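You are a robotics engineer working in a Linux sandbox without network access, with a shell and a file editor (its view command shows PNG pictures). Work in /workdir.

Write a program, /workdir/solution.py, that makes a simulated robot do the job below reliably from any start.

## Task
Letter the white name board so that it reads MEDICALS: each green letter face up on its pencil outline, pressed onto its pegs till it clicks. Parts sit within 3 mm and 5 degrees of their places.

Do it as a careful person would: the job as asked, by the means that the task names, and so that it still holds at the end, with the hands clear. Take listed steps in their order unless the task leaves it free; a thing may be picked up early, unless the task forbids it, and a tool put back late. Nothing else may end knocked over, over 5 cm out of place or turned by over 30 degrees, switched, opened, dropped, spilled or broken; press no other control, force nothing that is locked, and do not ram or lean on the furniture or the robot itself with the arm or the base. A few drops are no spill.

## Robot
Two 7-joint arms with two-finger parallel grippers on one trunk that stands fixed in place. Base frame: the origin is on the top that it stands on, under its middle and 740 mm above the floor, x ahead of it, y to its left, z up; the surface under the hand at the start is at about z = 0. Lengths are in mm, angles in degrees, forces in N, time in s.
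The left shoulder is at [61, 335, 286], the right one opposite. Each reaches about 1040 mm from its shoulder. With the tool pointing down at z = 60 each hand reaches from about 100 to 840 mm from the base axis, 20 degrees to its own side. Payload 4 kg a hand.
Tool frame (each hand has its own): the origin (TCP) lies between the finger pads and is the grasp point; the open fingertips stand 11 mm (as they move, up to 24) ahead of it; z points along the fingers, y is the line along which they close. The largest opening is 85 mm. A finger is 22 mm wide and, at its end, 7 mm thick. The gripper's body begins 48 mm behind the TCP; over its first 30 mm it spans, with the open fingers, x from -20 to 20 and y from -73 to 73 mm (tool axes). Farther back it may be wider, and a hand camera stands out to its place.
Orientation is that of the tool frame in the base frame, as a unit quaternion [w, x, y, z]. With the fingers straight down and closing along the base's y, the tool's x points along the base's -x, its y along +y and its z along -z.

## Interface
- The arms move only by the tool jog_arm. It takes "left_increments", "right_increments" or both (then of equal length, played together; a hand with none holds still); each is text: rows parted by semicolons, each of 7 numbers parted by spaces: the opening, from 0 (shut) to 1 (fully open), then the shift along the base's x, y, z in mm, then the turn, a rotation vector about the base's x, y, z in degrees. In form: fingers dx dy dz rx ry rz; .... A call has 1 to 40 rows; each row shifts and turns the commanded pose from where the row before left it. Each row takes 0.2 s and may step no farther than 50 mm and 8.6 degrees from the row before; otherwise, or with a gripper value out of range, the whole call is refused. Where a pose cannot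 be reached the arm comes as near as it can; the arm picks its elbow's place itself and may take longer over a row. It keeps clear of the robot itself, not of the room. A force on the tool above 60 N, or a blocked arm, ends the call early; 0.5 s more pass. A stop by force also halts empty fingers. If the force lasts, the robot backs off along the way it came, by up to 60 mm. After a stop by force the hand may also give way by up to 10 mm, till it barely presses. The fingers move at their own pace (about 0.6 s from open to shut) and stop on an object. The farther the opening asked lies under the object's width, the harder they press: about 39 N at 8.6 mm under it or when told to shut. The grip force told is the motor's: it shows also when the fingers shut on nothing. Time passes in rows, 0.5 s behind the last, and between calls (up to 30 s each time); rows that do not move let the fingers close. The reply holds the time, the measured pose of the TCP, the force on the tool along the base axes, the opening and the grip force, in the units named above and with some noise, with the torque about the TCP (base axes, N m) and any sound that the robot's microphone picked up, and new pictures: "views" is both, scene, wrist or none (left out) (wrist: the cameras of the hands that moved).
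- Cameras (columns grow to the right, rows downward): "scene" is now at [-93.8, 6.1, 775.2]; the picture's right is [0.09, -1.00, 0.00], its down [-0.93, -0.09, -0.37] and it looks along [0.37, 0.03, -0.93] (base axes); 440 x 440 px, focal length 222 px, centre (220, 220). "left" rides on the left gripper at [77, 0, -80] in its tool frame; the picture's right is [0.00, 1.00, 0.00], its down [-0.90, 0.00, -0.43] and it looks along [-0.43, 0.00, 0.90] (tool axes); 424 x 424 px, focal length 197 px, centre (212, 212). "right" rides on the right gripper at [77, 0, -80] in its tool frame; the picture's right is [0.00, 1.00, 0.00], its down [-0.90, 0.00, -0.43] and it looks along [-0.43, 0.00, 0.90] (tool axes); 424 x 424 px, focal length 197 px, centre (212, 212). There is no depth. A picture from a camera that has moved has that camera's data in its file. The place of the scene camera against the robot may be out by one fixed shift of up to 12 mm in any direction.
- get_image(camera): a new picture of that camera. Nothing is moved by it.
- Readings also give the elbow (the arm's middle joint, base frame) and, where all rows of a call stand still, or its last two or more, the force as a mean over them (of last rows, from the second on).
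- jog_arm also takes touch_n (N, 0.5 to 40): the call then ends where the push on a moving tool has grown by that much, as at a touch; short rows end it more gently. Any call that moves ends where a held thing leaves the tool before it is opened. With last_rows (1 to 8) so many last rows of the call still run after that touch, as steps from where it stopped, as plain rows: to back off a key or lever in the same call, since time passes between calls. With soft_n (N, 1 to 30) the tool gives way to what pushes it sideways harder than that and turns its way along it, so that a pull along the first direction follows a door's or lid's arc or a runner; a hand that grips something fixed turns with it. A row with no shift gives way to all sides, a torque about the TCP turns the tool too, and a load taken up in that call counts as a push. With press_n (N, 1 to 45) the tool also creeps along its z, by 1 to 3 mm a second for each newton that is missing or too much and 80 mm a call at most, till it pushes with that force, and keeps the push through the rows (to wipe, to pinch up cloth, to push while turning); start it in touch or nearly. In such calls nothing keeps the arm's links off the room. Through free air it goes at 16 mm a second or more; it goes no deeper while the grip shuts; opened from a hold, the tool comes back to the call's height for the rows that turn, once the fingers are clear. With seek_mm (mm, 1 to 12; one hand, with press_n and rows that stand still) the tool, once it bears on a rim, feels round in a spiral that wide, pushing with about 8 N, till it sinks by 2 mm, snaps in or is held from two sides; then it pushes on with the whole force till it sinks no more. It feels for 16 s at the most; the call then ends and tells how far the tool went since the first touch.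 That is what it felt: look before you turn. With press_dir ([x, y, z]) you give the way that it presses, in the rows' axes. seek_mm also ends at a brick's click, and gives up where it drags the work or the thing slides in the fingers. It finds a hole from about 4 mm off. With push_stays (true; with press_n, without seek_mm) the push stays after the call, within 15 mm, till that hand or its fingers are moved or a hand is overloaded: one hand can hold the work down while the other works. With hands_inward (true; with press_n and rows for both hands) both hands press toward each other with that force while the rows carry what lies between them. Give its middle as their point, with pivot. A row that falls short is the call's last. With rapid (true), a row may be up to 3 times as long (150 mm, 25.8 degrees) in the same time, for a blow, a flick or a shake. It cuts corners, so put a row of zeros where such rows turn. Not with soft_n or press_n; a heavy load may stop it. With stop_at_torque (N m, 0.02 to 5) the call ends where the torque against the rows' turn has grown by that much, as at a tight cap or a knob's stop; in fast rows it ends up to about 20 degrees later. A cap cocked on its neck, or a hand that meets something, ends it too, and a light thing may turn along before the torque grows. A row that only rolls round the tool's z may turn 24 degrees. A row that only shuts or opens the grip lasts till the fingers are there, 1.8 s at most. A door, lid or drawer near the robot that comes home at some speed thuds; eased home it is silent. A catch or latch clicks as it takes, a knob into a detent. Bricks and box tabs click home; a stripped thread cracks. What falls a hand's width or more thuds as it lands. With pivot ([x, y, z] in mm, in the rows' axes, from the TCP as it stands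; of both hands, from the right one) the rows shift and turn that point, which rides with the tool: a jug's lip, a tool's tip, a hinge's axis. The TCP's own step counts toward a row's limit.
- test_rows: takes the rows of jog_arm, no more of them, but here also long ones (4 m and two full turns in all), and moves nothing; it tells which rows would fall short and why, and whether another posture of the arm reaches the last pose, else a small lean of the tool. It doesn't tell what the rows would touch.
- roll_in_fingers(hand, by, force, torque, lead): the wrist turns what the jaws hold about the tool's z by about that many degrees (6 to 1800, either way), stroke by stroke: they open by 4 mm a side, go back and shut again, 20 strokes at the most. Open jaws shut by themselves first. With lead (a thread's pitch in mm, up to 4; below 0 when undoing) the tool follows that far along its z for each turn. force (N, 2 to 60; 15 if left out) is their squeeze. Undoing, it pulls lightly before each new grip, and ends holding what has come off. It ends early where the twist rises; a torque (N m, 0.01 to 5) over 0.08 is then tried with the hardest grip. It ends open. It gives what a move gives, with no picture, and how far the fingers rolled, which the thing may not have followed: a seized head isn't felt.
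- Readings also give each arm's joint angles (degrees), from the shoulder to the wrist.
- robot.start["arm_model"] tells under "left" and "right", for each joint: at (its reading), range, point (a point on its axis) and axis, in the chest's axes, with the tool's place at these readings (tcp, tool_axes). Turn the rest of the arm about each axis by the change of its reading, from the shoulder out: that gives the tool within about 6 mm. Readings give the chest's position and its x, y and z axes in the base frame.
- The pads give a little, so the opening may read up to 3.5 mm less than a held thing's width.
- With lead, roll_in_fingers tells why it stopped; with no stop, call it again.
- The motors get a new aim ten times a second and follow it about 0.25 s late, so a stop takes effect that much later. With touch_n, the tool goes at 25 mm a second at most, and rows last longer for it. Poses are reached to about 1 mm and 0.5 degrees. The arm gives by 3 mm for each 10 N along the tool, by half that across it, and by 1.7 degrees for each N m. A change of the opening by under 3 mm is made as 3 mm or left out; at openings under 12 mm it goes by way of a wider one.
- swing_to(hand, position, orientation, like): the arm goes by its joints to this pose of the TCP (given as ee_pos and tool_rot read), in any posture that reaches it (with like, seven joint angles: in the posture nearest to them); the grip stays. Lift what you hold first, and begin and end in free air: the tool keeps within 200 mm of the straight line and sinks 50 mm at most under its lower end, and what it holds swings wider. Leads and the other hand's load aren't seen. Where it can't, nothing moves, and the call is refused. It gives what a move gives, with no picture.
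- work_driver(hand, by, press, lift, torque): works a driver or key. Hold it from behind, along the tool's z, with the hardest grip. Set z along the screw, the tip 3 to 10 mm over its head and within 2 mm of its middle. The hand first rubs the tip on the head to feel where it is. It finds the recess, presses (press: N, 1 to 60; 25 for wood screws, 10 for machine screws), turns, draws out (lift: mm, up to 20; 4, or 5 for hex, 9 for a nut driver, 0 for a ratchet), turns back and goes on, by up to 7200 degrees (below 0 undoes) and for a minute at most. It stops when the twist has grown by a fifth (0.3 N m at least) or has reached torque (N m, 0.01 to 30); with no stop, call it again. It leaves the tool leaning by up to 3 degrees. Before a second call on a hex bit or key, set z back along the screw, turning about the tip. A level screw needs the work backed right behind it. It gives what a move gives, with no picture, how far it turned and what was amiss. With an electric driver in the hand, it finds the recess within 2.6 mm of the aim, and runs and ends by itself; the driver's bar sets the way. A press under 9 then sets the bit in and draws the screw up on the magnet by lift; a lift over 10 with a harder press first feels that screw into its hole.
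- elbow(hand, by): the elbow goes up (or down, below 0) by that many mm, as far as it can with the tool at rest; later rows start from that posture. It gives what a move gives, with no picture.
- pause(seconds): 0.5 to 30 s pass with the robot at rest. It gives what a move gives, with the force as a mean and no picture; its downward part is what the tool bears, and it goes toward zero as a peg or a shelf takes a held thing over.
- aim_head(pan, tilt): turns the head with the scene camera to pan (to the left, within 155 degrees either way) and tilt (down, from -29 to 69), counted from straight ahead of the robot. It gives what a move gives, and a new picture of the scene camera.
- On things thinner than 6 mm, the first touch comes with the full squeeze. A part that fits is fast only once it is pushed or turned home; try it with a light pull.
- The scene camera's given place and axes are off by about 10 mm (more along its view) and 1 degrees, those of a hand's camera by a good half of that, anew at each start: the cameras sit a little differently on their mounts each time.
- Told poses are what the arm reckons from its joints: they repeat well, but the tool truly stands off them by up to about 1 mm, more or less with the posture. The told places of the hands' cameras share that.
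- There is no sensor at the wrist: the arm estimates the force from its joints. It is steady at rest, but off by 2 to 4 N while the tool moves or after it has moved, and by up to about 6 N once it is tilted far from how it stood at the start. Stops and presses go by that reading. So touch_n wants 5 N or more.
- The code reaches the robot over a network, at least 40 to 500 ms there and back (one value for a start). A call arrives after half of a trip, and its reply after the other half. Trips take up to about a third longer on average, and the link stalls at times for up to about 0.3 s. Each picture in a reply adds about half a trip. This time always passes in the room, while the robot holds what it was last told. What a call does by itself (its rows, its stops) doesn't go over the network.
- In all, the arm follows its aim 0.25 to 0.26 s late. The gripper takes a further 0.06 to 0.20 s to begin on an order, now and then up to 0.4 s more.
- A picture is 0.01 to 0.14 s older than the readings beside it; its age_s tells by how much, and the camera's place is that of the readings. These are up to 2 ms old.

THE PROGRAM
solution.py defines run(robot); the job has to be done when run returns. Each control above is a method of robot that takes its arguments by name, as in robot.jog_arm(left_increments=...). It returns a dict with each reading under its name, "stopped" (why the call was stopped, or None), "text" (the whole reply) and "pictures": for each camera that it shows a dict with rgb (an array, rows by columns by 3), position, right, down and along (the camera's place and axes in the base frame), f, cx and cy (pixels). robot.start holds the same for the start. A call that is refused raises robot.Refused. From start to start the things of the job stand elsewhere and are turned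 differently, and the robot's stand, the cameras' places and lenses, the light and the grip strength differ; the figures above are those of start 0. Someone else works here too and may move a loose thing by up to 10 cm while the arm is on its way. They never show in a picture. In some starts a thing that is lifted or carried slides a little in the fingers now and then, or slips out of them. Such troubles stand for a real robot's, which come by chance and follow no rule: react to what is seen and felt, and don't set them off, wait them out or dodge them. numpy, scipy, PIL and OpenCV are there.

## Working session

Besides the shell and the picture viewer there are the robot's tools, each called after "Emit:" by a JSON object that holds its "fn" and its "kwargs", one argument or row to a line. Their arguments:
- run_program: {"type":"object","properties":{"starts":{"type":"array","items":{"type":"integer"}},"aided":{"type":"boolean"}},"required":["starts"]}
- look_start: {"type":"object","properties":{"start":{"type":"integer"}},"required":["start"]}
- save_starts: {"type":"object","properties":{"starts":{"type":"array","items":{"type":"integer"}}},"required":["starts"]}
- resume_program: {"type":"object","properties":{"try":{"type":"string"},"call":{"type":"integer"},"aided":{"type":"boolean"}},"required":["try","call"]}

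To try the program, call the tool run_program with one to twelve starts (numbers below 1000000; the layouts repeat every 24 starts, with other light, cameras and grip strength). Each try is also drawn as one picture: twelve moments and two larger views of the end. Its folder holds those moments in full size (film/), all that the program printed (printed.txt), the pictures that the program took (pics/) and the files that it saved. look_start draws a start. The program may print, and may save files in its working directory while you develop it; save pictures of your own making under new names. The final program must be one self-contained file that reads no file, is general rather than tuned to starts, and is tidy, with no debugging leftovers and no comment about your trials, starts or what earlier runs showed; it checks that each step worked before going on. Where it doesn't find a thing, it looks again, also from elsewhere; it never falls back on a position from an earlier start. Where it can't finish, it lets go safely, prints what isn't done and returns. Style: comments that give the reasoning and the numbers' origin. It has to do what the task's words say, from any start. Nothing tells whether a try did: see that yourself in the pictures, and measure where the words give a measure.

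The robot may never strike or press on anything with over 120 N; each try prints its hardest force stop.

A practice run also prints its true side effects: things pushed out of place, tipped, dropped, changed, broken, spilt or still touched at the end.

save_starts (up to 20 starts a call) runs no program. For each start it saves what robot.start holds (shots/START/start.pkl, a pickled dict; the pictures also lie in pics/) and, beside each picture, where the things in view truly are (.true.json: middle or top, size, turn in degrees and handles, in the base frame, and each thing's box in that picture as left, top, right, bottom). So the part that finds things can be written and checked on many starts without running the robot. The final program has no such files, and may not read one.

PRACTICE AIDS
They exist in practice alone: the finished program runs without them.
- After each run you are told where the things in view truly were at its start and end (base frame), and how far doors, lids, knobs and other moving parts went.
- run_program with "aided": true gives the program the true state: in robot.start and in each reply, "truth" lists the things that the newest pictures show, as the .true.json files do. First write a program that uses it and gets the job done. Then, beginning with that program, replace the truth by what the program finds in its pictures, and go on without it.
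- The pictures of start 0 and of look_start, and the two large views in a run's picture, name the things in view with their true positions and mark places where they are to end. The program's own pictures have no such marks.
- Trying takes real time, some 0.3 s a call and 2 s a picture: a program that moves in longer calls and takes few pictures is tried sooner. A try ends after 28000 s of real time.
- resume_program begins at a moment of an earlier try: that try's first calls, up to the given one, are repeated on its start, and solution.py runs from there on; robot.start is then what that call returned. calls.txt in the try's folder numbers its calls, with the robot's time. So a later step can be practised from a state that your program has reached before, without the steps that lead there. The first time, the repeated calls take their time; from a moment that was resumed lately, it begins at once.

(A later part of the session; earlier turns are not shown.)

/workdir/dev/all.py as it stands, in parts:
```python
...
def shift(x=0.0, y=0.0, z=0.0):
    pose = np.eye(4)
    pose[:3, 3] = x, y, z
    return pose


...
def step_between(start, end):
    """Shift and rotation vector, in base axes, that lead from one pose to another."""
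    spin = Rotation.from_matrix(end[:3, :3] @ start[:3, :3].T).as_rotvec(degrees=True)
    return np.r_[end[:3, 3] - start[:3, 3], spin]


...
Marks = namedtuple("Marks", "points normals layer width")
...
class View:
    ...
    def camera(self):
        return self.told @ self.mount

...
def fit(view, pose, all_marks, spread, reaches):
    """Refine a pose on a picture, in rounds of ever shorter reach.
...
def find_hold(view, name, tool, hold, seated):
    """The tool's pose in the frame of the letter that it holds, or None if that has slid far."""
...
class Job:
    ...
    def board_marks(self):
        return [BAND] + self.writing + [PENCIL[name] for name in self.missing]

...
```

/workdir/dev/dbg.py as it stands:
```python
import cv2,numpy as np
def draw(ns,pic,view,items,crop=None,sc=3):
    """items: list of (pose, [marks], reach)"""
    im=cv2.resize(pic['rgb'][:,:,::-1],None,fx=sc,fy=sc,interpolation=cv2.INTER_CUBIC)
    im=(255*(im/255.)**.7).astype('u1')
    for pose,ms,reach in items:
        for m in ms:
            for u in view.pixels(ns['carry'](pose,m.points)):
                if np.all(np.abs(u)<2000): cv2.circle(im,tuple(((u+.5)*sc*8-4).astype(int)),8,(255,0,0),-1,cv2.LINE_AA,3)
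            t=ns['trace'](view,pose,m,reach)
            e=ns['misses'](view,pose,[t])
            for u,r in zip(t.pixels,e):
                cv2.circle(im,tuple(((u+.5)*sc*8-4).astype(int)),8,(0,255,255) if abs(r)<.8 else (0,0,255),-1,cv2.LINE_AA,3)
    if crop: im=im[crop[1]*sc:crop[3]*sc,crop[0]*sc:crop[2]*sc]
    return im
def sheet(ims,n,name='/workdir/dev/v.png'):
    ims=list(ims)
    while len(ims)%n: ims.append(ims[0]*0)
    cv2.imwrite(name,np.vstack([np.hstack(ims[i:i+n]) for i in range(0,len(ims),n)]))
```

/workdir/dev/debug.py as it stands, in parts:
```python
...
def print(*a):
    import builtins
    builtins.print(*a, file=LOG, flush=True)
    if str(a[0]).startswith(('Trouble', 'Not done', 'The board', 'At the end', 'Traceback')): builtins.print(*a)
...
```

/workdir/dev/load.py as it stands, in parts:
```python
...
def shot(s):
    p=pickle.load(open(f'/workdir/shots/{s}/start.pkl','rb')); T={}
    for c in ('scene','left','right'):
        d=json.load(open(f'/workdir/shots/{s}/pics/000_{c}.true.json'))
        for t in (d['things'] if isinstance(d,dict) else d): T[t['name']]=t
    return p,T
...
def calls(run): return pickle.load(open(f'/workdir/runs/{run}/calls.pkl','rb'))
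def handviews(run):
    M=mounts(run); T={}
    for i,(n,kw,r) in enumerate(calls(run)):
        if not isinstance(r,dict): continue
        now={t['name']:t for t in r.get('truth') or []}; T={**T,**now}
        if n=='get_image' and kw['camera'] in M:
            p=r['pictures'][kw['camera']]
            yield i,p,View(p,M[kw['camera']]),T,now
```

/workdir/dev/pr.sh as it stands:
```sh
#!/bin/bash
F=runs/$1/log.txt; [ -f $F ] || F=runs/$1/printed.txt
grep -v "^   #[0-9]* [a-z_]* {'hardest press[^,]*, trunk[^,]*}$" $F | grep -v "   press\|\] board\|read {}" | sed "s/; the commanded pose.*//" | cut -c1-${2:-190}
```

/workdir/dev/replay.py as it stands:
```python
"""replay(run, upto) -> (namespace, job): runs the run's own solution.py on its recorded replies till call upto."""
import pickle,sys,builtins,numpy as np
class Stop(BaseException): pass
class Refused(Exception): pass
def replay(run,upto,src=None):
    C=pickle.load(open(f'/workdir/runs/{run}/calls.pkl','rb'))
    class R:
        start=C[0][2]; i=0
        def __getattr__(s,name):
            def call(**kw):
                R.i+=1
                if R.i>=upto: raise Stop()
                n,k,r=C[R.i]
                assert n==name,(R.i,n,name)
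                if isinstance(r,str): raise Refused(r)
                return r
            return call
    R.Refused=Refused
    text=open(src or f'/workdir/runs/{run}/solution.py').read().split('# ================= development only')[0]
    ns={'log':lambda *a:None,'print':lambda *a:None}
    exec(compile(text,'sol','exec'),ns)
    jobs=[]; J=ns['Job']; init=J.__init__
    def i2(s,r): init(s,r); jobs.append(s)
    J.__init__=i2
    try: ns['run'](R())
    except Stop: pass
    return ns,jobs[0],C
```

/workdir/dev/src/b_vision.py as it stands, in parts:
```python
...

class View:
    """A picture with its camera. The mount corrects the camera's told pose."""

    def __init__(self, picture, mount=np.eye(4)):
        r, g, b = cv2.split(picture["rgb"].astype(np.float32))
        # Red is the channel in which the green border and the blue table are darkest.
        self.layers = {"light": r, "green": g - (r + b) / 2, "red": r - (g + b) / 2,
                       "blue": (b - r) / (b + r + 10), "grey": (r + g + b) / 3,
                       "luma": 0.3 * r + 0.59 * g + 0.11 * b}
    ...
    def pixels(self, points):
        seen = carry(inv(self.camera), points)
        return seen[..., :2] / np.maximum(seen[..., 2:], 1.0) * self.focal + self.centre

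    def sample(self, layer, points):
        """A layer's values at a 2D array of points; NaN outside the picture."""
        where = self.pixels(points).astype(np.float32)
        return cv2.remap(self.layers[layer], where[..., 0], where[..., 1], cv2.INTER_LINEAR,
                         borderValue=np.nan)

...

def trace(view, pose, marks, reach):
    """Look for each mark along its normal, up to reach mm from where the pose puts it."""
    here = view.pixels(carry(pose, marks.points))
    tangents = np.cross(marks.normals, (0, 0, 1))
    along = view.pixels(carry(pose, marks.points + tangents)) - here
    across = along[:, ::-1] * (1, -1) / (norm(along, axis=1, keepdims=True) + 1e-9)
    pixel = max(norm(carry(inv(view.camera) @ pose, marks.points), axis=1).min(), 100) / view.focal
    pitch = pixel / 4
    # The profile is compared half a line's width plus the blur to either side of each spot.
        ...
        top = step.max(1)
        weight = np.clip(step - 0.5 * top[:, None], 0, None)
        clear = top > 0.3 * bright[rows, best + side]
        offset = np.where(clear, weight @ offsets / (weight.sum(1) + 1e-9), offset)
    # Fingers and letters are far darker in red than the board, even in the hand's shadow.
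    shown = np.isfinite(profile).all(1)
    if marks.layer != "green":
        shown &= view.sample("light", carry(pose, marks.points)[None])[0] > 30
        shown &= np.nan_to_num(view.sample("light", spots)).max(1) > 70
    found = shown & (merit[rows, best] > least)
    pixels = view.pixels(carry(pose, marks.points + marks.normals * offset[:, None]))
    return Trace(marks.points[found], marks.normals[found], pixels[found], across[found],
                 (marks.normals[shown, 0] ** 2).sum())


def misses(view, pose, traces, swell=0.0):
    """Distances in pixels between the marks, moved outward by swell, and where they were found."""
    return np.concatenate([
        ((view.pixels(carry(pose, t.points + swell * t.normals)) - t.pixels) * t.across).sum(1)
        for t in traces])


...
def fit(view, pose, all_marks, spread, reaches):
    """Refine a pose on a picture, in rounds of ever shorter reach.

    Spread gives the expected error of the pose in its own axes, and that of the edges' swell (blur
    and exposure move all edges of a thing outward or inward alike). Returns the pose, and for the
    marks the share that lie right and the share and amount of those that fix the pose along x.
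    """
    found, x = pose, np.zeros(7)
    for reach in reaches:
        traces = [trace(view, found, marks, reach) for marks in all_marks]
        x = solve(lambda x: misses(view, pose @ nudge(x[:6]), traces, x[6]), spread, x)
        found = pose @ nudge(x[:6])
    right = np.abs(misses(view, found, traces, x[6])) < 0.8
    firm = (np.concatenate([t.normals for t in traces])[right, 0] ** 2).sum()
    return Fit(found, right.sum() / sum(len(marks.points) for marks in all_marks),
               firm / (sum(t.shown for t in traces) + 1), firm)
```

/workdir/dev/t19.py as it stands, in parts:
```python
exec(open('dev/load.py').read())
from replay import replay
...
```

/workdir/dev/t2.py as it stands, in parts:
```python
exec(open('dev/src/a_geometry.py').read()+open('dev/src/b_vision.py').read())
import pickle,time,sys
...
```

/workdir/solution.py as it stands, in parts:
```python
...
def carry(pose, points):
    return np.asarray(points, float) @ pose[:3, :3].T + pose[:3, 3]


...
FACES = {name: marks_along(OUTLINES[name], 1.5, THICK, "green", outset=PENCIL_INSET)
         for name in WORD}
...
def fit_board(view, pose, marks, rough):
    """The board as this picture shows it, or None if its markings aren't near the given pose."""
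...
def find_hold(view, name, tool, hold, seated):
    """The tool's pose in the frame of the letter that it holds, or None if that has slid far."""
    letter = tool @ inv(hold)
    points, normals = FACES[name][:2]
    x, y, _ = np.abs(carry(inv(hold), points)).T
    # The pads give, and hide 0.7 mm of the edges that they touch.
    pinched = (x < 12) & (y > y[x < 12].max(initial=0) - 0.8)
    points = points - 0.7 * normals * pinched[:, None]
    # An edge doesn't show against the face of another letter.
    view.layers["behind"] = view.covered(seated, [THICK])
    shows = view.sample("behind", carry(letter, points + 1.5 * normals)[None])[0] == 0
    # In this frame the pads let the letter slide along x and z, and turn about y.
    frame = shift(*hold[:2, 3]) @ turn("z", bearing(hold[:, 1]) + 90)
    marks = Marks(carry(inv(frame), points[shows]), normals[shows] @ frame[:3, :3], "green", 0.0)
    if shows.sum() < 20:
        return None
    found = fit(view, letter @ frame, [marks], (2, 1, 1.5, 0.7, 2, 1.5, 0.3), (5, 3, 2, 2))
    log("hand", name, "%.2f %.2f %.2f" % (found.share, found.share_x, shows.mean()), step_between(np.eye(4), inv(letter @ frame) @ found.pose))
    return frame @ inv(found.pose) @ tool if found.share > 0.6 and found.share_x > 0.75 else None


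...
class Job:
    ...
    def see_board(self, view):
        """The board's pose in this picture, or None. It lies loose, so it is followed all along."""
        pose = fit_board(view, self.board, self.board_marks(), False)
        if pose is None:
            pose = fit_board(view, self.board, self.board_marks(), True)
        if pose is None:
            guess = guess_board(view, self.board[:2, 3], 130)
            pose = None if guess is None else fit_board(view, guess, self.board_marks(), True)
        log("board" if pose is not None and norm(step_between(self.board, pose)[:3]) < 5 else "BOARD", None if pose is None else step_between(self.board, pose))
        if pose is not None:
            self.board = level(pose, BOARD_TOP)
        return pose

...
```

```bash
cd /workdir && cat > dev/t20.py <<'EOF'
exec(open('dev/load.py').read())
from replay import replay
ns,job,C=replay('012_start25',216)
arm=job.arms[1]
ims=[]
for i in (214,216,220):
    pic=C[i][2]['pictures']['right']; v=ns['View'](pic,arm.mount)
    marks=job.board_marks()
    f=ns['fit'](v,job.board,marks,(3,3,2,.4,.4,1,.1),(5,3,2))
    print(i,f[1:],step_between(job.board,f.pose))
    for m in marks:
        t=ns['trace'](v,f.pose,m,2); e=ns['misses'](v,f.pose,[t]); print('   ',m.layer,len(m.points),len(t.points),round(t.shown,1),round((t.normals[np.abs(e)<.8,0]**2).sum(),1))
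    ims.append(draw(ns,pic,v,[(f.pose,marks,2)],sc=2))
sheet(ims[:2],2)
EOF
python3 dev/t20.py
```

```text
214 (np.float64(0.5363196125907991), np.float64(0.6336445128062019), np.float64(122.50457437784854)) [-0.01  0.01  0.24 -0.18 -0.25 -0.  ]
    light 288 112 14.0 0.0
    red 496 360 175.6 121.4
    light 42 8 2.8 2.8
216 (np.float64(0.48789346246973364), np.float64(0.4880560796729932), np.float64(96.90632226680164)) [-0.28 -0.06 -0.03 -0.16 -0.19  0.02]
    light 288 115 30.0 0.0
    red 496 319 164.8 95.8
    light 42 7 2.8 2.7
220 (np.float64(0.47699757869249393), np.float64(0.4904870187935163), np.float64(95.6697061238446)) [-0.25 -0.1  -0.02 -0.16 -0.26 -0.01]
    light 288 113 29.0 0.0
    red 496 318 162.7 95.2
    light 42 4 2.3 1.4
```

View /workdir/dev/v.png

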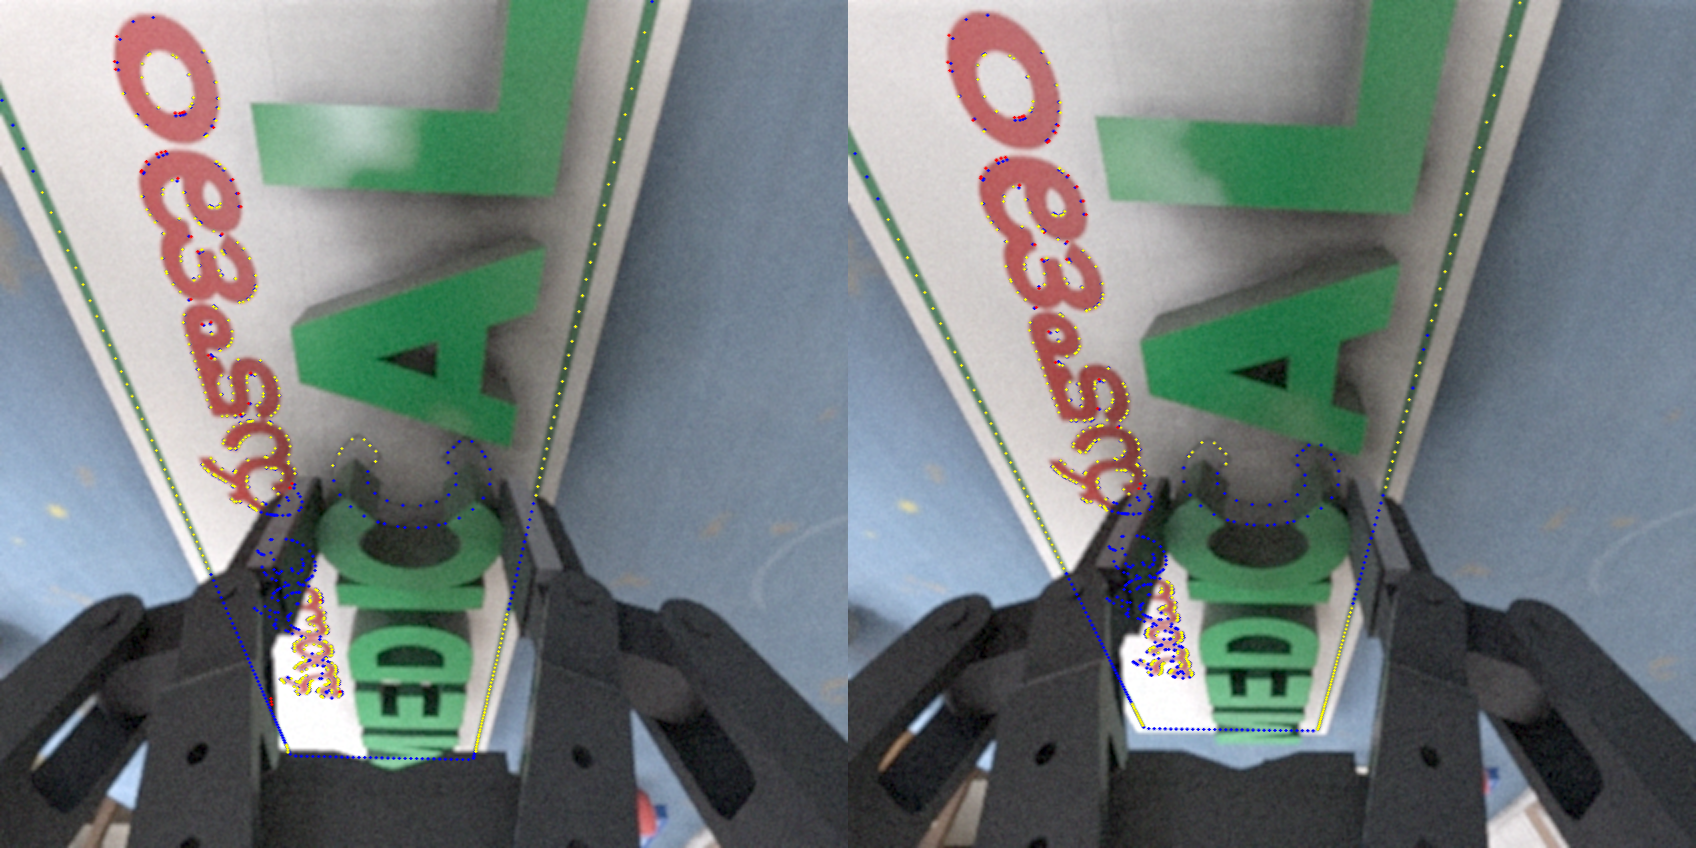

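```bash
cd /workdir && python3 - <<'EOF'
import re
p='dev/src/b_vision.py'; s=open(p).read()
old='''        shown &= np.nan_to_num(view.sample("light", spots)).max(1) > 70
'''
new='''        shown &= np.nan_to_num(view.sample("light", spots)).max(1) > 70
        # At a grazing angle, with over 3 mm to a pixel, the board's markings run together.
        beside = view.pixels(carry(pose, marks.points + marks.normals)) - here
        shown &= np.abs((beside * across).sum(1)) > 1 / 3
'''
assert old in s; open(p,'w').write(s.replace(old,new))
EOF
cat > dev/mkboard.py <<'EOF'
exec(open('dev/load.py').read())
import replay as rp
out=[]
for run in sys.argv[1:]:
    C=calls(run)
    text=open(f'runs/{run}/solution.py').read().split('# ================= development only')[0]
    text=text.replace('''        pose = fit_board(view, self.board, self.board_marks(), False)
''','''        HOOK(view, self.board, self.board_marks(), self.missing)
        pose = fit_board(view, self.board, self.board_marks(), False)
''',1).replace('class View:','class View0:').replace('def trace(','''class View(View0):
    def __init__(s,p,m=np.eye(4)): View0.__init__(s,p,m); s.pic=p
import builtins
HOOK=builtins.HOOK
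def trace(''',1)
    import builtins
    builtins.HOOK=lambda v,b,m,miss: out.append((run,v.pic,v.mount.copy(),b.copy(),[tuple(x) for x in m],list(miss)))
    open('/tmp/s.py','w').write(text)
    try: rp.replay(run,len(C),'/tmp/s.py')
    except AssertionError as e: print(run,'diverged',e)
    print(run,len(out))
pickle.dump(out,open('dev/boards.pkl','wb'))
EOF
time python3 dev/mkboard.py 012_start25 012_start26 012_start27 012_start28 012_start32 012_start33; grep -ho "'heard': '[^']*'" runs/*/log.txt runs/*/printed.txt | sort | uniq -c; grep -h "test_rows" runs/*/calls.txt | head -3
```

```text
012_start25 40
012_start26 73
012_start27 88
012_start28 115
012_start32 146
012_start33 180
      3 'heard': 'pop'
     68 'heard': 'snap'
16 12.8 s test_rows
real	1m30.746s
user	1m45.567s
sys	0m0.781s
```

```bash
cd /workdir && cat > dev/t21.py <<'EOF'
exec(open('dev/load.py').read())
D=pickle.load(open('dev/boards.pkl','rb'))
rng=np.random.default_rng(0)
good=[];bad=[]
for run,pic,mount,board,marks,miss in D[::2]+D[31:36]:
    v=View(pic,mount); marks=[Marks(*m) for m in marks]
    f=fit(v,board,marks,(3,3,2,.4,.4,1,.1),(5,3,2))
    d=step_between(board,f.pose)
    good.append((f.share_x,f.firm_x,len(miss),v.camera[2,3],norm(d[:3])))
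    dx=rng.choice([-1,1])*rng.uniform(8,30)
    g=fit(v,f.pose@shift(dx),marks,(3,3,2,.4,.4,1,.1),(5,3,2))
    if norm(step_between(f.pose,g.pose)[:3])>1.5: bad.append((g.share_x,g.firm_x,len(miss),v.camera[2,3],dx))
good=np.array(good);bad=np.array(bad)
print(good[np.argsort(good[:,0])][:12]); print(np.percentile(good[:,0],[5,25,50]),good[:,1].min())
print(bad[np.argsort(-bad[:,0])][:8])
EOF
python3 dev/t21.py; grep -B2 -A8 "test_rows" runs/002_start1/printed.txt | head -40;  dev/pr.sh 012_start28 260 | grep -n "REFUSED" | head -3
```

```text
[[  0.16  59.17   8.   308.     4.02]
 [  0.29  60.31   8.   216.8    6.75]
 [  0.29  84.11   3.   216.7    2.47]
 [  0.3   96.9    8.   216.5    8.2 ]
 [  0.33 119.57   8.   308.1    7.11]
 [  0.43  83.28   8.   216.7    8.88]
 [  0.47 156.89   8.   218.1    6.14]
 [  0.52 180.44   8.   306.7    8.82]
 [  0.57  96.91   1.   114.07   0.29]
 [  0.58  95.75   1.   111.43   0.72]
 [  0.58  95.75   1.   111.43   0.72]
 [  0.58 217.47   8.   307.3    4.72]]
[0.4  0.78 0.83] 42.67901357967918
[[  0.81 262.44   8.   216.5   10.53]
 [  0.35 120.42   8.   306.7   13.94]
 [  0.31 100.67   8.   217.6  -17.91]
 [  0.3  114.14   7.   174.82  14.83]
 [  0.29 108.72   8.   307.3   16.56]
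 [  0.25  49.73   8.   216.7    8.9 ]
 [  0.24  60.75   1.   234.07  22.31]
 [  0.24  52.45   0.   242.06  11.31]]
113:   REFUSED swing_to it found no way there; nothing moved [154.68694374172594, 345.2066613258765, 96.9511330660979]
115:   REFUSED swing_to it found no way there; nothing moved [154.68694374172594, 345.2066613258765, 96.9511330660979]
117:   REFUSED swing_to it found no way there; nothing moved [154.68694374172594, 345.2066613258765, 96.9511330660979]grep: runs/002_start1/printed.txt: No such file or directory
```

```bash
cd /workdir && python3 - <<'EOF'
p='dev/src/b_vision.py'; s=open(p).read()
old='''    right = np.abs(misses(view, found, traces, x[6])) < 0.8
'''
new='''    # A mark lies right within 0.8 pixels or, close to the camera, within half a millimetre.
    off = misses(view, found, traces, x[6])
    right = np.abs(off) < np.maximum(np.abs(misses(view, found, traces, x[6] + 0.5) - off), 0.8)
'''
assert old in s; open(p,'w').write(s.replace(old,new))
EOF
python3 dev/t21.py; ls runs/002_start1 runs/002_start1/* | head -30;  dev/pr.sh 012_start28 260 | sed -n 105,125p
```

```text
[[  0.16  59.17   8.   308.     4.02]
 [  0.29  60.31   8.   216.8    6.75]
 [  0.29  84.11   3.   216.7    2.47]
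 [  0.3   96.9    8.   216.5    8.2 ]
 [  0.33 119.57   8.   308.1    7.11]
 [  0.43  83.28   8.   216.7    8.88]
 [  0.47 156.89   8.   218.1    6.14]
 [  0.52 180.44   8.   306.7    8.82]
 [  0.58 217.47   8.   307.3    4.72]
 [  0.64 105.61   1.   111.43   0.72]
 [  0.64 105.61   1.   111.43   0.72]
 [  0.64 107.97   1.   114.07   0.29]]
[0.4  0.79 0.83] 42.67901357967918
[[  0.81 262.44   8.   216.5   10.53]
 [  0.35 120.42   8.   306.7   13.94]
 [  0.31 100.67   8.   217.6  -17.91]
 [  0.3  114.14   7.   174.82  14.83]
 [  0.29 108.72   8.   307.3   16.56]
 [  0.25  49.73   8.   216.7    8.9 ]
 [  0.24  60.75   1.   234.07  22.31]
 [  0.24  52.45   0.   242.06  11.31]]
runs/002_start1:
pics

runs/002_start1/pics:
000_left.json
000_left.png
000_right.json
000_right.png
000_scene.json
000_scene.png
[170 t389] miss S [ -1.22  -0.96 -43.2    0.25  -0.34  -0.33]
[172 t392] hand S 0.97 0.96 1.00 [ 0.08 -0.41 -0.22 -0.23  0.06  0.02]
[172 t392] miss S [ 0.43  0.08  0.78  0.14 -0.05 -0.01]
[174 t398] touch S [-0.23 -0.18  0.82 -0.14  0.05  0.01] 3.7
   #178 jog_arm {'heard': 'snap'}
[182 t409] lies S 1.0 [ 0.06 -0.   -0.17 -0.   -0.    0.09]
[182 t409] PLAN L right 8.61 Grip(x=-9, y=0, heading=0, width=54, pressing=0) False tilt -10
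[183 t414] via right 1.67 0.0 0.63 [0. 0. 0. 0. 0. 0. 0.]
   REFUSED swing_to it found no way there; nothing moved [154.68694374172594, 345.2066613258765, 96.9511330660979]
[185 t418] via right 0.0 0.0 0.63 [0. 0. 0. 0. 0. 0. 0.]
   REFUSED swing_to it found no way there; nothing moved [154.68694374172594, 345.2066613258765, 96.9511330660979]
[187 t420] via right 0.0 0.01 0.63 [0. 0. 0. 0. 0. 0. 0.]
   REFUSED swing_to it found no way there; nothing moved [154.68694374172594, 345.2066613258765, 96.9511330660979]
[189 t422] via right 0.01 0.12 0.63 [0. 0. 0. 0. 0. 0. 0.]
Trouble: the right arm found no way
[190 t424] PLAN L right 8.01 Grip(x=-9, y=0, heading=0, width=54, pressing=0) False tilt -10
   REFUSED swing_to it found no way there; nothing moved [154.68694374172594, 345.2066613258765, 96.9511330660979]
[191 t424] via right 0.12 0.13 0.63 [-20.   0.   0.   0.   0.   0.   0.]
   REFUSED swing_to it found no way there; nothing moved [404.951356986714, 252.21601602975045, 113.05279742443378]
   REFUSED swing_to it found no way there; nothing moved [154.68694374172594, 345.2066613258765, 96.9511330660979]
[193 t424] via right 0.12 0.13 0.63 [-20.   0.   0.   0.   0.   0.   0.]
```

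```bash
cd /workdir && python3 - <<'EOF'
exec(open('dev/load.py').read())
p,T=shot(4)
for k,t in T.items(): print(t)
EOF
ls dev; grep -l "direct_plans\|best_plan" dev/t*.py
```

```text
{'name': 'name board', 'centre': [223.0, 19.0, 13.0], 'size': [470.0, 140.0, 25.0], 'yaw': -93.0, 'tilt': 0, 'foot_top_z': [0.0, 25.0], 'box': [227, 0, 424, 18]}
{'name': 'letter m', 'centre': [497.0, -152.0, 8.0], 'size': [52.0, 54.0, 16.0], 'yaw': 3.0, 'tilt': 0, 'foot_top_z': [0.0, 16.0], 'box': [244, 147, 278, 179]}
{'name': 'letter e', 'centre': [363.0, -183.0, 8.0], 'size': [38.0, 54.0, 16.0], 'yaw': 113.0, 'tilt': 0, 'foot_top_z': [0.0, 16.0], 'box': [231, 47, 268, 99]}
{'name': 'letter d', 'centre': [429.0, 217.0, 8.0], 'size': [44.0, 54.0, 16.0], 'yaw': 1.0, 'tilt': 0, 'foot_top_z': [0.0, 16.0]}
{'name': 'letter i', 'centre': [464.0, -245.0, 7.0], 'size': [13.0, 54.0, 16.0], 'yaw': -103.0, 'tilt': 90, 'foot_top_z': [0.0, 13.0], 'box': [202, 127, 218, 161]}
{'name': 'letter c', 'centre': [387.0, -297.0, 8.0], 'size': [43.0, 54.0, 16.0], 'yaw': 98.0, 'tilt': 0, 'foot_top_z': [0.0, 16.0], 'box': [161, 72, 192, 112]}
{'name': 'letter a', 'centre': [400.0, 45.0, 8.0], 'size': [50.0, 54.0, 16.0], 'yaw': -29.0, 'tilt': 0, 'foot_top_z': [0.0, 16.0], 'box': [362, 76, 409, 116]}
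{'name': 'letter l', 'centre': [161.0, 347.0, 8.0], 'size': [36.0, 54.0, 16.0], 'yaw': 12.0, 'tilt': 0, 'foot_top_z': [0.0, 16.0]}
{'name': 'letter s', 'centre': [405.0, 315.0, 8.0], 'size': [40.0, 53.0, 16.0], 'yaw': -95.0, 'tilt': 0, 'foot_top_z': [0.0, 16.0]}
{'name': 'spring clamp', 'centre': [620.0, 231.0, 12.0], 'size': [152.0, 43.0, 23.0], 'yaw': -110.0, 'tilt': 2, 'foot_top_z': [-1.0, 25.0], 'handles': [[612.0, 273.0, 12.0]], 'box': [413, 201, 424, 220]}
{'name': 'duct tape', 'centre': [590.0, 430.0, 24.0], 'size': [115.0, 115.0, 48.0], 'yaw': 90.0, 'tilt': 0, 'foot_top_z': [0.0, 48.0]}
{'name': 'insulating tape', 'centre': [610.0, -140.0, 10.0], 'size': [62.0, 62.0, 19.0], 'yaw': 90.0, 'tilt': 0, 'foot_top_z': [0.0, 19.0], 'box': [245, 203, 277, 234]}
{'name': 'steel parts dish', 'centre': [590.0, 30.0, 21.0], 'size': [150.0, 146.0, 42.0], 'yaw': 90.0, 'tilt': 0, 'foot_top_z': [0.0, 42.0], 'box': [314, 178, 400, 250]}
{'name': 'cross screwdriver', 'centre': [298.0, -355.0, 15.0], 'size': [204.0, 34.0, 31.0], 'yaw': -180.0, 'tilt': 0, 'foot_top_z': [0.0, 31.0], 'handles': [[355.0, -355.0, 15.0]], 'box': [119, 0, 150, 104]}
{'name': 'name slat', 'centre': [418.0, -490.0, 6.0], 'size': [159.0, 31.0, 11.0], 'yaw': -90.0, 'tilt': 0, 'foot_top_z': [0.0, 11.0], 'box': [11, 105, 114, 126]}
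{'name': 'leaflet', 'centre': [582.0, -580.0, 133.0], 'size': [420.0, 193.0, 265.0], 'yaw': -90.0, 'tilt': 0, 'foot_top_z': [0.0, 265.0], 'box': [0, 157, 155, 329]}
all.py
avg.npy
avg.py
ba.py
ba2.py
bars.pkl
base.py
boards.pkl
build.sh
col.py
dbg.py
debug.py
e1.py
e2.py
e3.py
kin.py
list.py
load.py
m0.png
m1.png
m2.png
m3.png
mkboard.py
mont.py
pics.py
poly.pkl
poly.py
pr.sh
rect.py
replay.py
runs
shots
showlog.py
src
t.py
t1.py
t10.py
t11.py
t12.py
t13.py
t14.py
t15.py
t16.py
t17.py
t18.py
t19.py
t2.py
t20.py
t21.py
t3.py
t4.py
t5.py
t6.py
t7.py
t8.py
t9.py
v.png
v2.png
views.pkl
x1.py
x2.py
x3.py
x4.py
x5.py
```

```bash
cd /workdir && dev/pr.sh 012_start26 200 | sed -n '/\[14[0-9] /,/\[17[0-9] /p' | head -30; cat > dev/t22.py <<'EOF'
exec(open('dev/load.py').read())
from replay import replay
ims=[]
for run,i in [(a.split(':')[0],int(a.split(':')[1])) for a in sys.argv[1:]]:
    ns,job,C=replay(run,i)
    pl=job.holding; arm=pl.arm
    pic=C[i][2]['pictures'][arm.hand]; v=View(pic,arm.mount)
    rec=[]; f0=fit
    def fit(view,pose,marks,spread,reaches):
        r=f0(view,pose,marks,spread,reaches); rec.append((pose,r,marks)); return r
    log=lambda *a: print(*a)
    h=find_hold(v,pl.name,arm.pose,pl.hold,job.seated_poses); fit=f0
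    pose,r,marks=rec[-1]
    ims.append(draw(globals(),pic,v,[(r.pose,marks,2)],crop=(112,160,312,330),sc=4))
sheet(ims,2)
EOF
python3 dev/t22.py 012_start26:153 012_start33:147 012_start33:185 012_start32:114
```

```text
[145 t334] lies S 0.96 [ 0.04  0.05  0.41  0.01 -0.    0.24]
[145 t334] PLAN L left 1.65 Grip(x=-9, y=0, heading=180, width=54, pressing=0) True tilt -10
[148 t342] read {'L': ([279.6, 281.5, 0.0], 0)}
[148 t342] hover L [-0.32 -0.81  0.    0.    0.   -0.16]
[150 t349] grip L 53.9 54
[153 t355] hand L 0.78 0.52 0.67 [ 0.04  0.73  0.54 -0.07 -0.69  0.34]
Trouble: the L can't be made out in the fingers
[154 t357] spot [425.  75.   0.] -260.0
[156 t360] hand L 0.94 0.93 1.00 [-1.27  0.51  0.28 -0.36  0.11  0.1 ]
[159 t368] down [ 0.41 -0.28  0.53 -0.07  0.06  0.01]
[161 t372] PLAN L left 0.4 Grip(x=-9, y=0, heading=180, width=54, pressing=0) True tilt 0
[164 t376] read {'L': ([425.3, 74.2, 0.0], 0)}
[164 t376] hover L [ 0.33 -0.76  0.    0.    0.   -0.19]
[166 t382] grip L 53.9 54
[169 t386] hand L 0.90 0.88 0.74 [-0.23  1.21 -0.07 -0.87 -0.65  0.09]
[169 t386] miss L [ -0.95  -0.64 -44.66   0.61  -0.77  -0.19]
[171 t390] hand L 0.95 0.97 0.96 [-1.01  0.4  -0.91 -0.11  0.6   0.1 ]
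hand L 0.78 0.52 0.67 [ 0.04  0.73  0.54 -0.07 -0.69  0.34]
hand I 0.65 0.69 0.54 [-0.19  0.65  2.76 -0.16 -0.03 -0.1 ]
hand I 0.59 0.63 0.51 [-0.26  0.26  4.39  0.19  0.51  0.72]
hand D 0.24 0.15 0.78 [-7.8  -0.83 -2.24 -0.14  1.61  0.33]
```

View /workdir/dev/v.png

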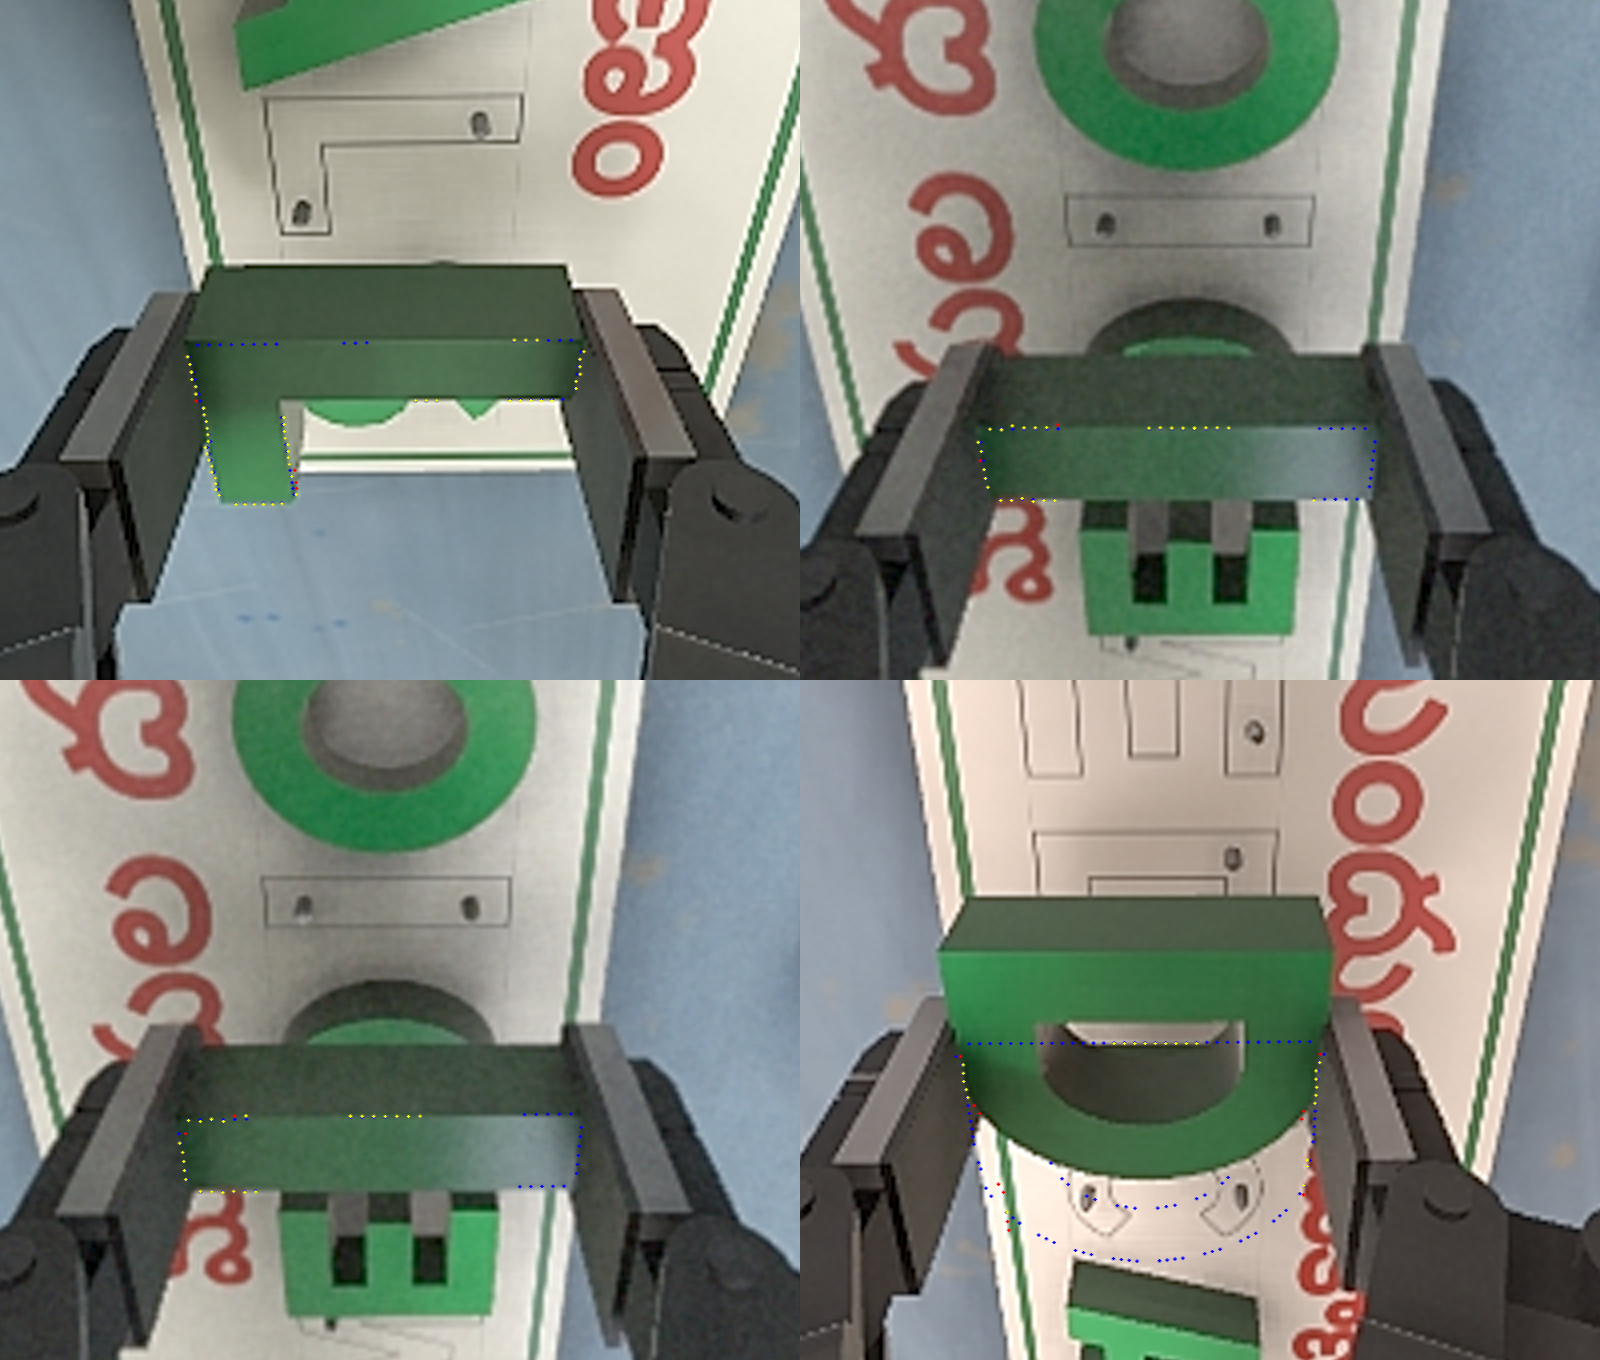

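```bash
cd /workdir && cat > dev/mkhand.py <<'EOF'
exec(open('dev/load.py').read())
import replay as rp, builtins
out=pickle.load(open('dev/hands.pkl','rb')) if os.path.exists('dev/hands.pkl') else []
for run in sys.argv[1:]:
    C=calls(run)
    idx={id(p['rgb']):i for i,(n,k,r) in enumerate(C) if isinstance(r,dict) for p in r.get('pictures',{}).values()}
    text=open(f'runs/{run}/solution.py').read().split('# ================= development only')[0]
    text=text.replace('''    letter = tool @ inv(hold)
''','''    letter = tool @ inv(hold)
    HOOK(view,name,tool,hold,seated)
''',1).replace('class View:','class View0:').replace('def trace(','''class View(View0):
    def __init__(s,p,m=np.eye(4)): View0.__init__(s,p,m); s.pic=p
import builtins
HOOK=builtins.HOOK
def trace(''',1)
    def hook(v,name,tool,hold,seated):
        i=[i for i,(n,k,r) in enumerate(C) if n=='get_image' and np.array_equal(list(r['pictures'].values())[0]['rgb'],v.pic['rgb'])][0]
        out.append((run,i,v.pic,v.mount.copy(),name,tool.copy(),hold.copy(),dict(seated)))
    builtins.HOOK=hook
    open('/tmp/s%s.py'%run,'w').write(text)
    try: rp.replay(run,len(C),'/tmp/s%s.py'%run)
    except AssertionError as e: print(run,'diverged',e)
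    print(run,len(out))
pickle.dump(out,open('dev/hands.pkl','wb'))
EOF
time python3 dev/mkhand.py 012_start25 012_start26 012_start27 012_start28 012_start32 012_start33
cat > dev/t23.py <<'EOF'
exec(open('dev/load.py').read())
D=pickle.load(open('dev/hands.pkl','rb'))
for run,i,pic,mount,name,tool,hold,seated in D:
    if (run,i) in (('012_start26',153),('012_start33',147)):
        v=View(pic,mount); L=tool@inv(hold); m=FACES[name]
        offs=np.arange(-2,2.1,.5)
        sp=carry(L,m.points[:,None]+m.normals[:,None]*offs[:,None])
        g=v.sample('green',sp); l=v.sample('luma',sp)
        for k in range(0,len(g),4): print(name,m.points[k,:2].round(),g[k].round().astype(int),l[k].round().astype(int))
EOF
python3 dev/t23.py
```

```text
012_start25 23
012_start26 42
012_start27 50
012_start28 65
012_start32 86
012_start33 107
L [-16. -27.] [17 16 15 15 13 10  7  6  5] [29 26 23 21 18 24 29 29 29]
L [-10. -27.] [18 17 16 15 14 10  8  8  8] [31 28 26 23 21 23 32 32 31]
L [ -4. -27.] [22 22 22 21 18 14 10  8  8] [39 38 36 36 33 29 31 32 32]
L [  2. -27.] [42 42 41 40 36 28 18 11  7] [63 63 62 61 64 43 31 32 34]
L [  8. -27.] [52 52 52 51 46 37 23 12  7] [ 77  77  77  75  71  73 108 119 135]
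L [ 14. -27.] [59 60 59 58 54 42 26 13  6] [ 87  87  87  87  85  80 114 140 129]
L [ 18. -22.] [59 57 55 48 40 31 22 14  9] [ 89  89  88  91  94 105 120 128 125]
L [ 16. -15.] [57 52 42 28 15  8  5  5  5] [ 88  89  80  79 128 123 120 119 120]
L [  9. -15.] [52 48 39 28 18 13  4  5  9] [ 81  80  86  97 109 107 213 250 246]
L [  3. -15.] [48 44 36 27 18 13 12 11 10] [ 79  76  84 105 123 117 116 130 185]
L [ -3. -15.] [34 31 26 20 14 12 12 12 12] [ 65  61  69  95 120 115 116 115 108]
L [ -6. -11.] [22 23 24 30 38 49 59 69 70] [ 56  55  55  50  53  80  97 107 104]
L [-6. -5.] [24 24 25 30 39 51 61 70 74] [ 60  60  58  54  52  86 106 106 104]
L [-6.  1.] [30 30 32 35 40 49 57 60 58] [ 67  67  67  64  58  83 101  99  93]
L [-6.  7.] [31 30 28 26 22 17 12  9  6] [ 69  69  67  60  47 117 198 197 195]
L [-6. 13.] [28 28 29 32 39 49 61 68 73] [ 66  67  66  63  56  75 109 112 111]
L [-6. 19.] [27 27 25 23 19 15 11  8  7] [ 58  59  57  53  40  87 201 220 214]
L [-6. 25.] [15 15 15 15 13 12 10  8  7] [32 33 32 31 29 33 44 49 49]
L [-13.  27.] [15 12  9  6  5  5  4  3  1] [33 30 36 36 35 35 35 35 36]
L [-18.  23.] [19 18 18 16 15 13 13 12 12] [39 38 33 41 46 45 45 45 45]
L [-18.  17.] [28 27 24 21 18 16 14 14 14] [62 64 66 55 47 50 50 50 50]
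L [-18.  11.] [29 29 27 23 19 16 16 16 15] [66 68 71 60 45 48 49 49 49]
L [-18.   5.] [30 29 28 25 20 18 16 15 15] [66 66 70 62 43 46 48 49 49]
L [-18.  -1.] [28 28 26 23 20 18 16 15 15] [63 63 65 62 47 47 49 48 48]
L [-18.  -7.] [24 24 23 21 19 17 16 16 16] [57 58 59 59 48 46 47 47 47]
L [-18. -13.] [23 22 21 20 18 17 16 16 15] [54 54 54 53 48 45 46 46 46]
L [-18. -19.] [24 24 23 21 19 17 15 15 16] [48 48 49 50 46 43 45 45 45]
L [-18. -25.] [17 17 16 15 14 14 13 13 12] [30 30 27 25 33 42 40 40 40]
I [  6. -25.] [8 8 8 7 6 6 6 6 6] [36 26 27 28 27 25 26 25 24]
I [  6. -19.] [10 11 10 10 11 12 11 10  9] [54 38 41 40 40 43 43 40 37]
I [  6. -13.] [15 13 12 11 11 11 11 10 10] [47 36 38 39 40 40 43 41 37]
I [ 6. -7.] [15 12 10  9  9 10 11 11 11] [42 36 38 39 37 38 38 39 40]
I [ 6. -1.] [19 16 14 13 12 10  9  8  8] [39 37 39 40 40 39 38 36 35]
I [6. 5.] [17 11  9  9 10 11 10  9  9] [41 38 38 40 42 39 38 37 35]
I [ 6. 11.] [16 12 11 12 11 10 10  9  9] [41 37 36 37 40 40 38 37 37]
I [ 6. 17.] [17 12 10 10 10 10  9  9  9] [46 43 40 38 40 41 42 42 41]
I [ 6. 23.] [12 10  8  7  7  7  7  7  8] [31 32 32 32 30 29 28 26 28]
I [ 1. 27.] [21 21 22 21 20 17 13  8  4] [32 31 30 27 27 27 27 26 26]
I [-6. 25.] [17 17 18 19 19 19 19 16 10] [33 34 34 34 35 36 38 36 35]
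I [-6. 19.] [25 25 25 24 23 21 21 20 19] [48 49 49 48 49 49 49 48 48]
I [-6. 13.] [26 26 26 26 27 27 26 26 26] [53 52 51 53 53 53 52 52 54]
I [-6.  7.] [30 29 28 28 29 30 29 28 26] [57 56 56 57 56 55 56 55 54]
I [-6.  1.] [30 31 31 31 31 31 30 29 28] [58 58 56 56 56 55 56 57 58]
I [-6. -5.] [25 25 26 27 27 26 26 25 25] [58 59 61 60 58 55 54 53 53]
I [ -6. -11.] [18 18 18 17 18 19 19 19 19] [77 78 79 80 79 78 77 77 76]
I [ -6. -17.] [11 12 12 11 12 14 12 10  8] [98 98 97 98 98 97 97 96 92]
I [ -6. -23.] [6 6 5 6 6 5 5 5 5] [88 89 91 91 91 94 94 94 92]
I [ -1. -27.] [6 8 9 8 6 6 6 4 4] [60 56 53 49 31 26 28 30 30]
real	1m38.191s
user	1m52.807s
sys	0m0.833s
```

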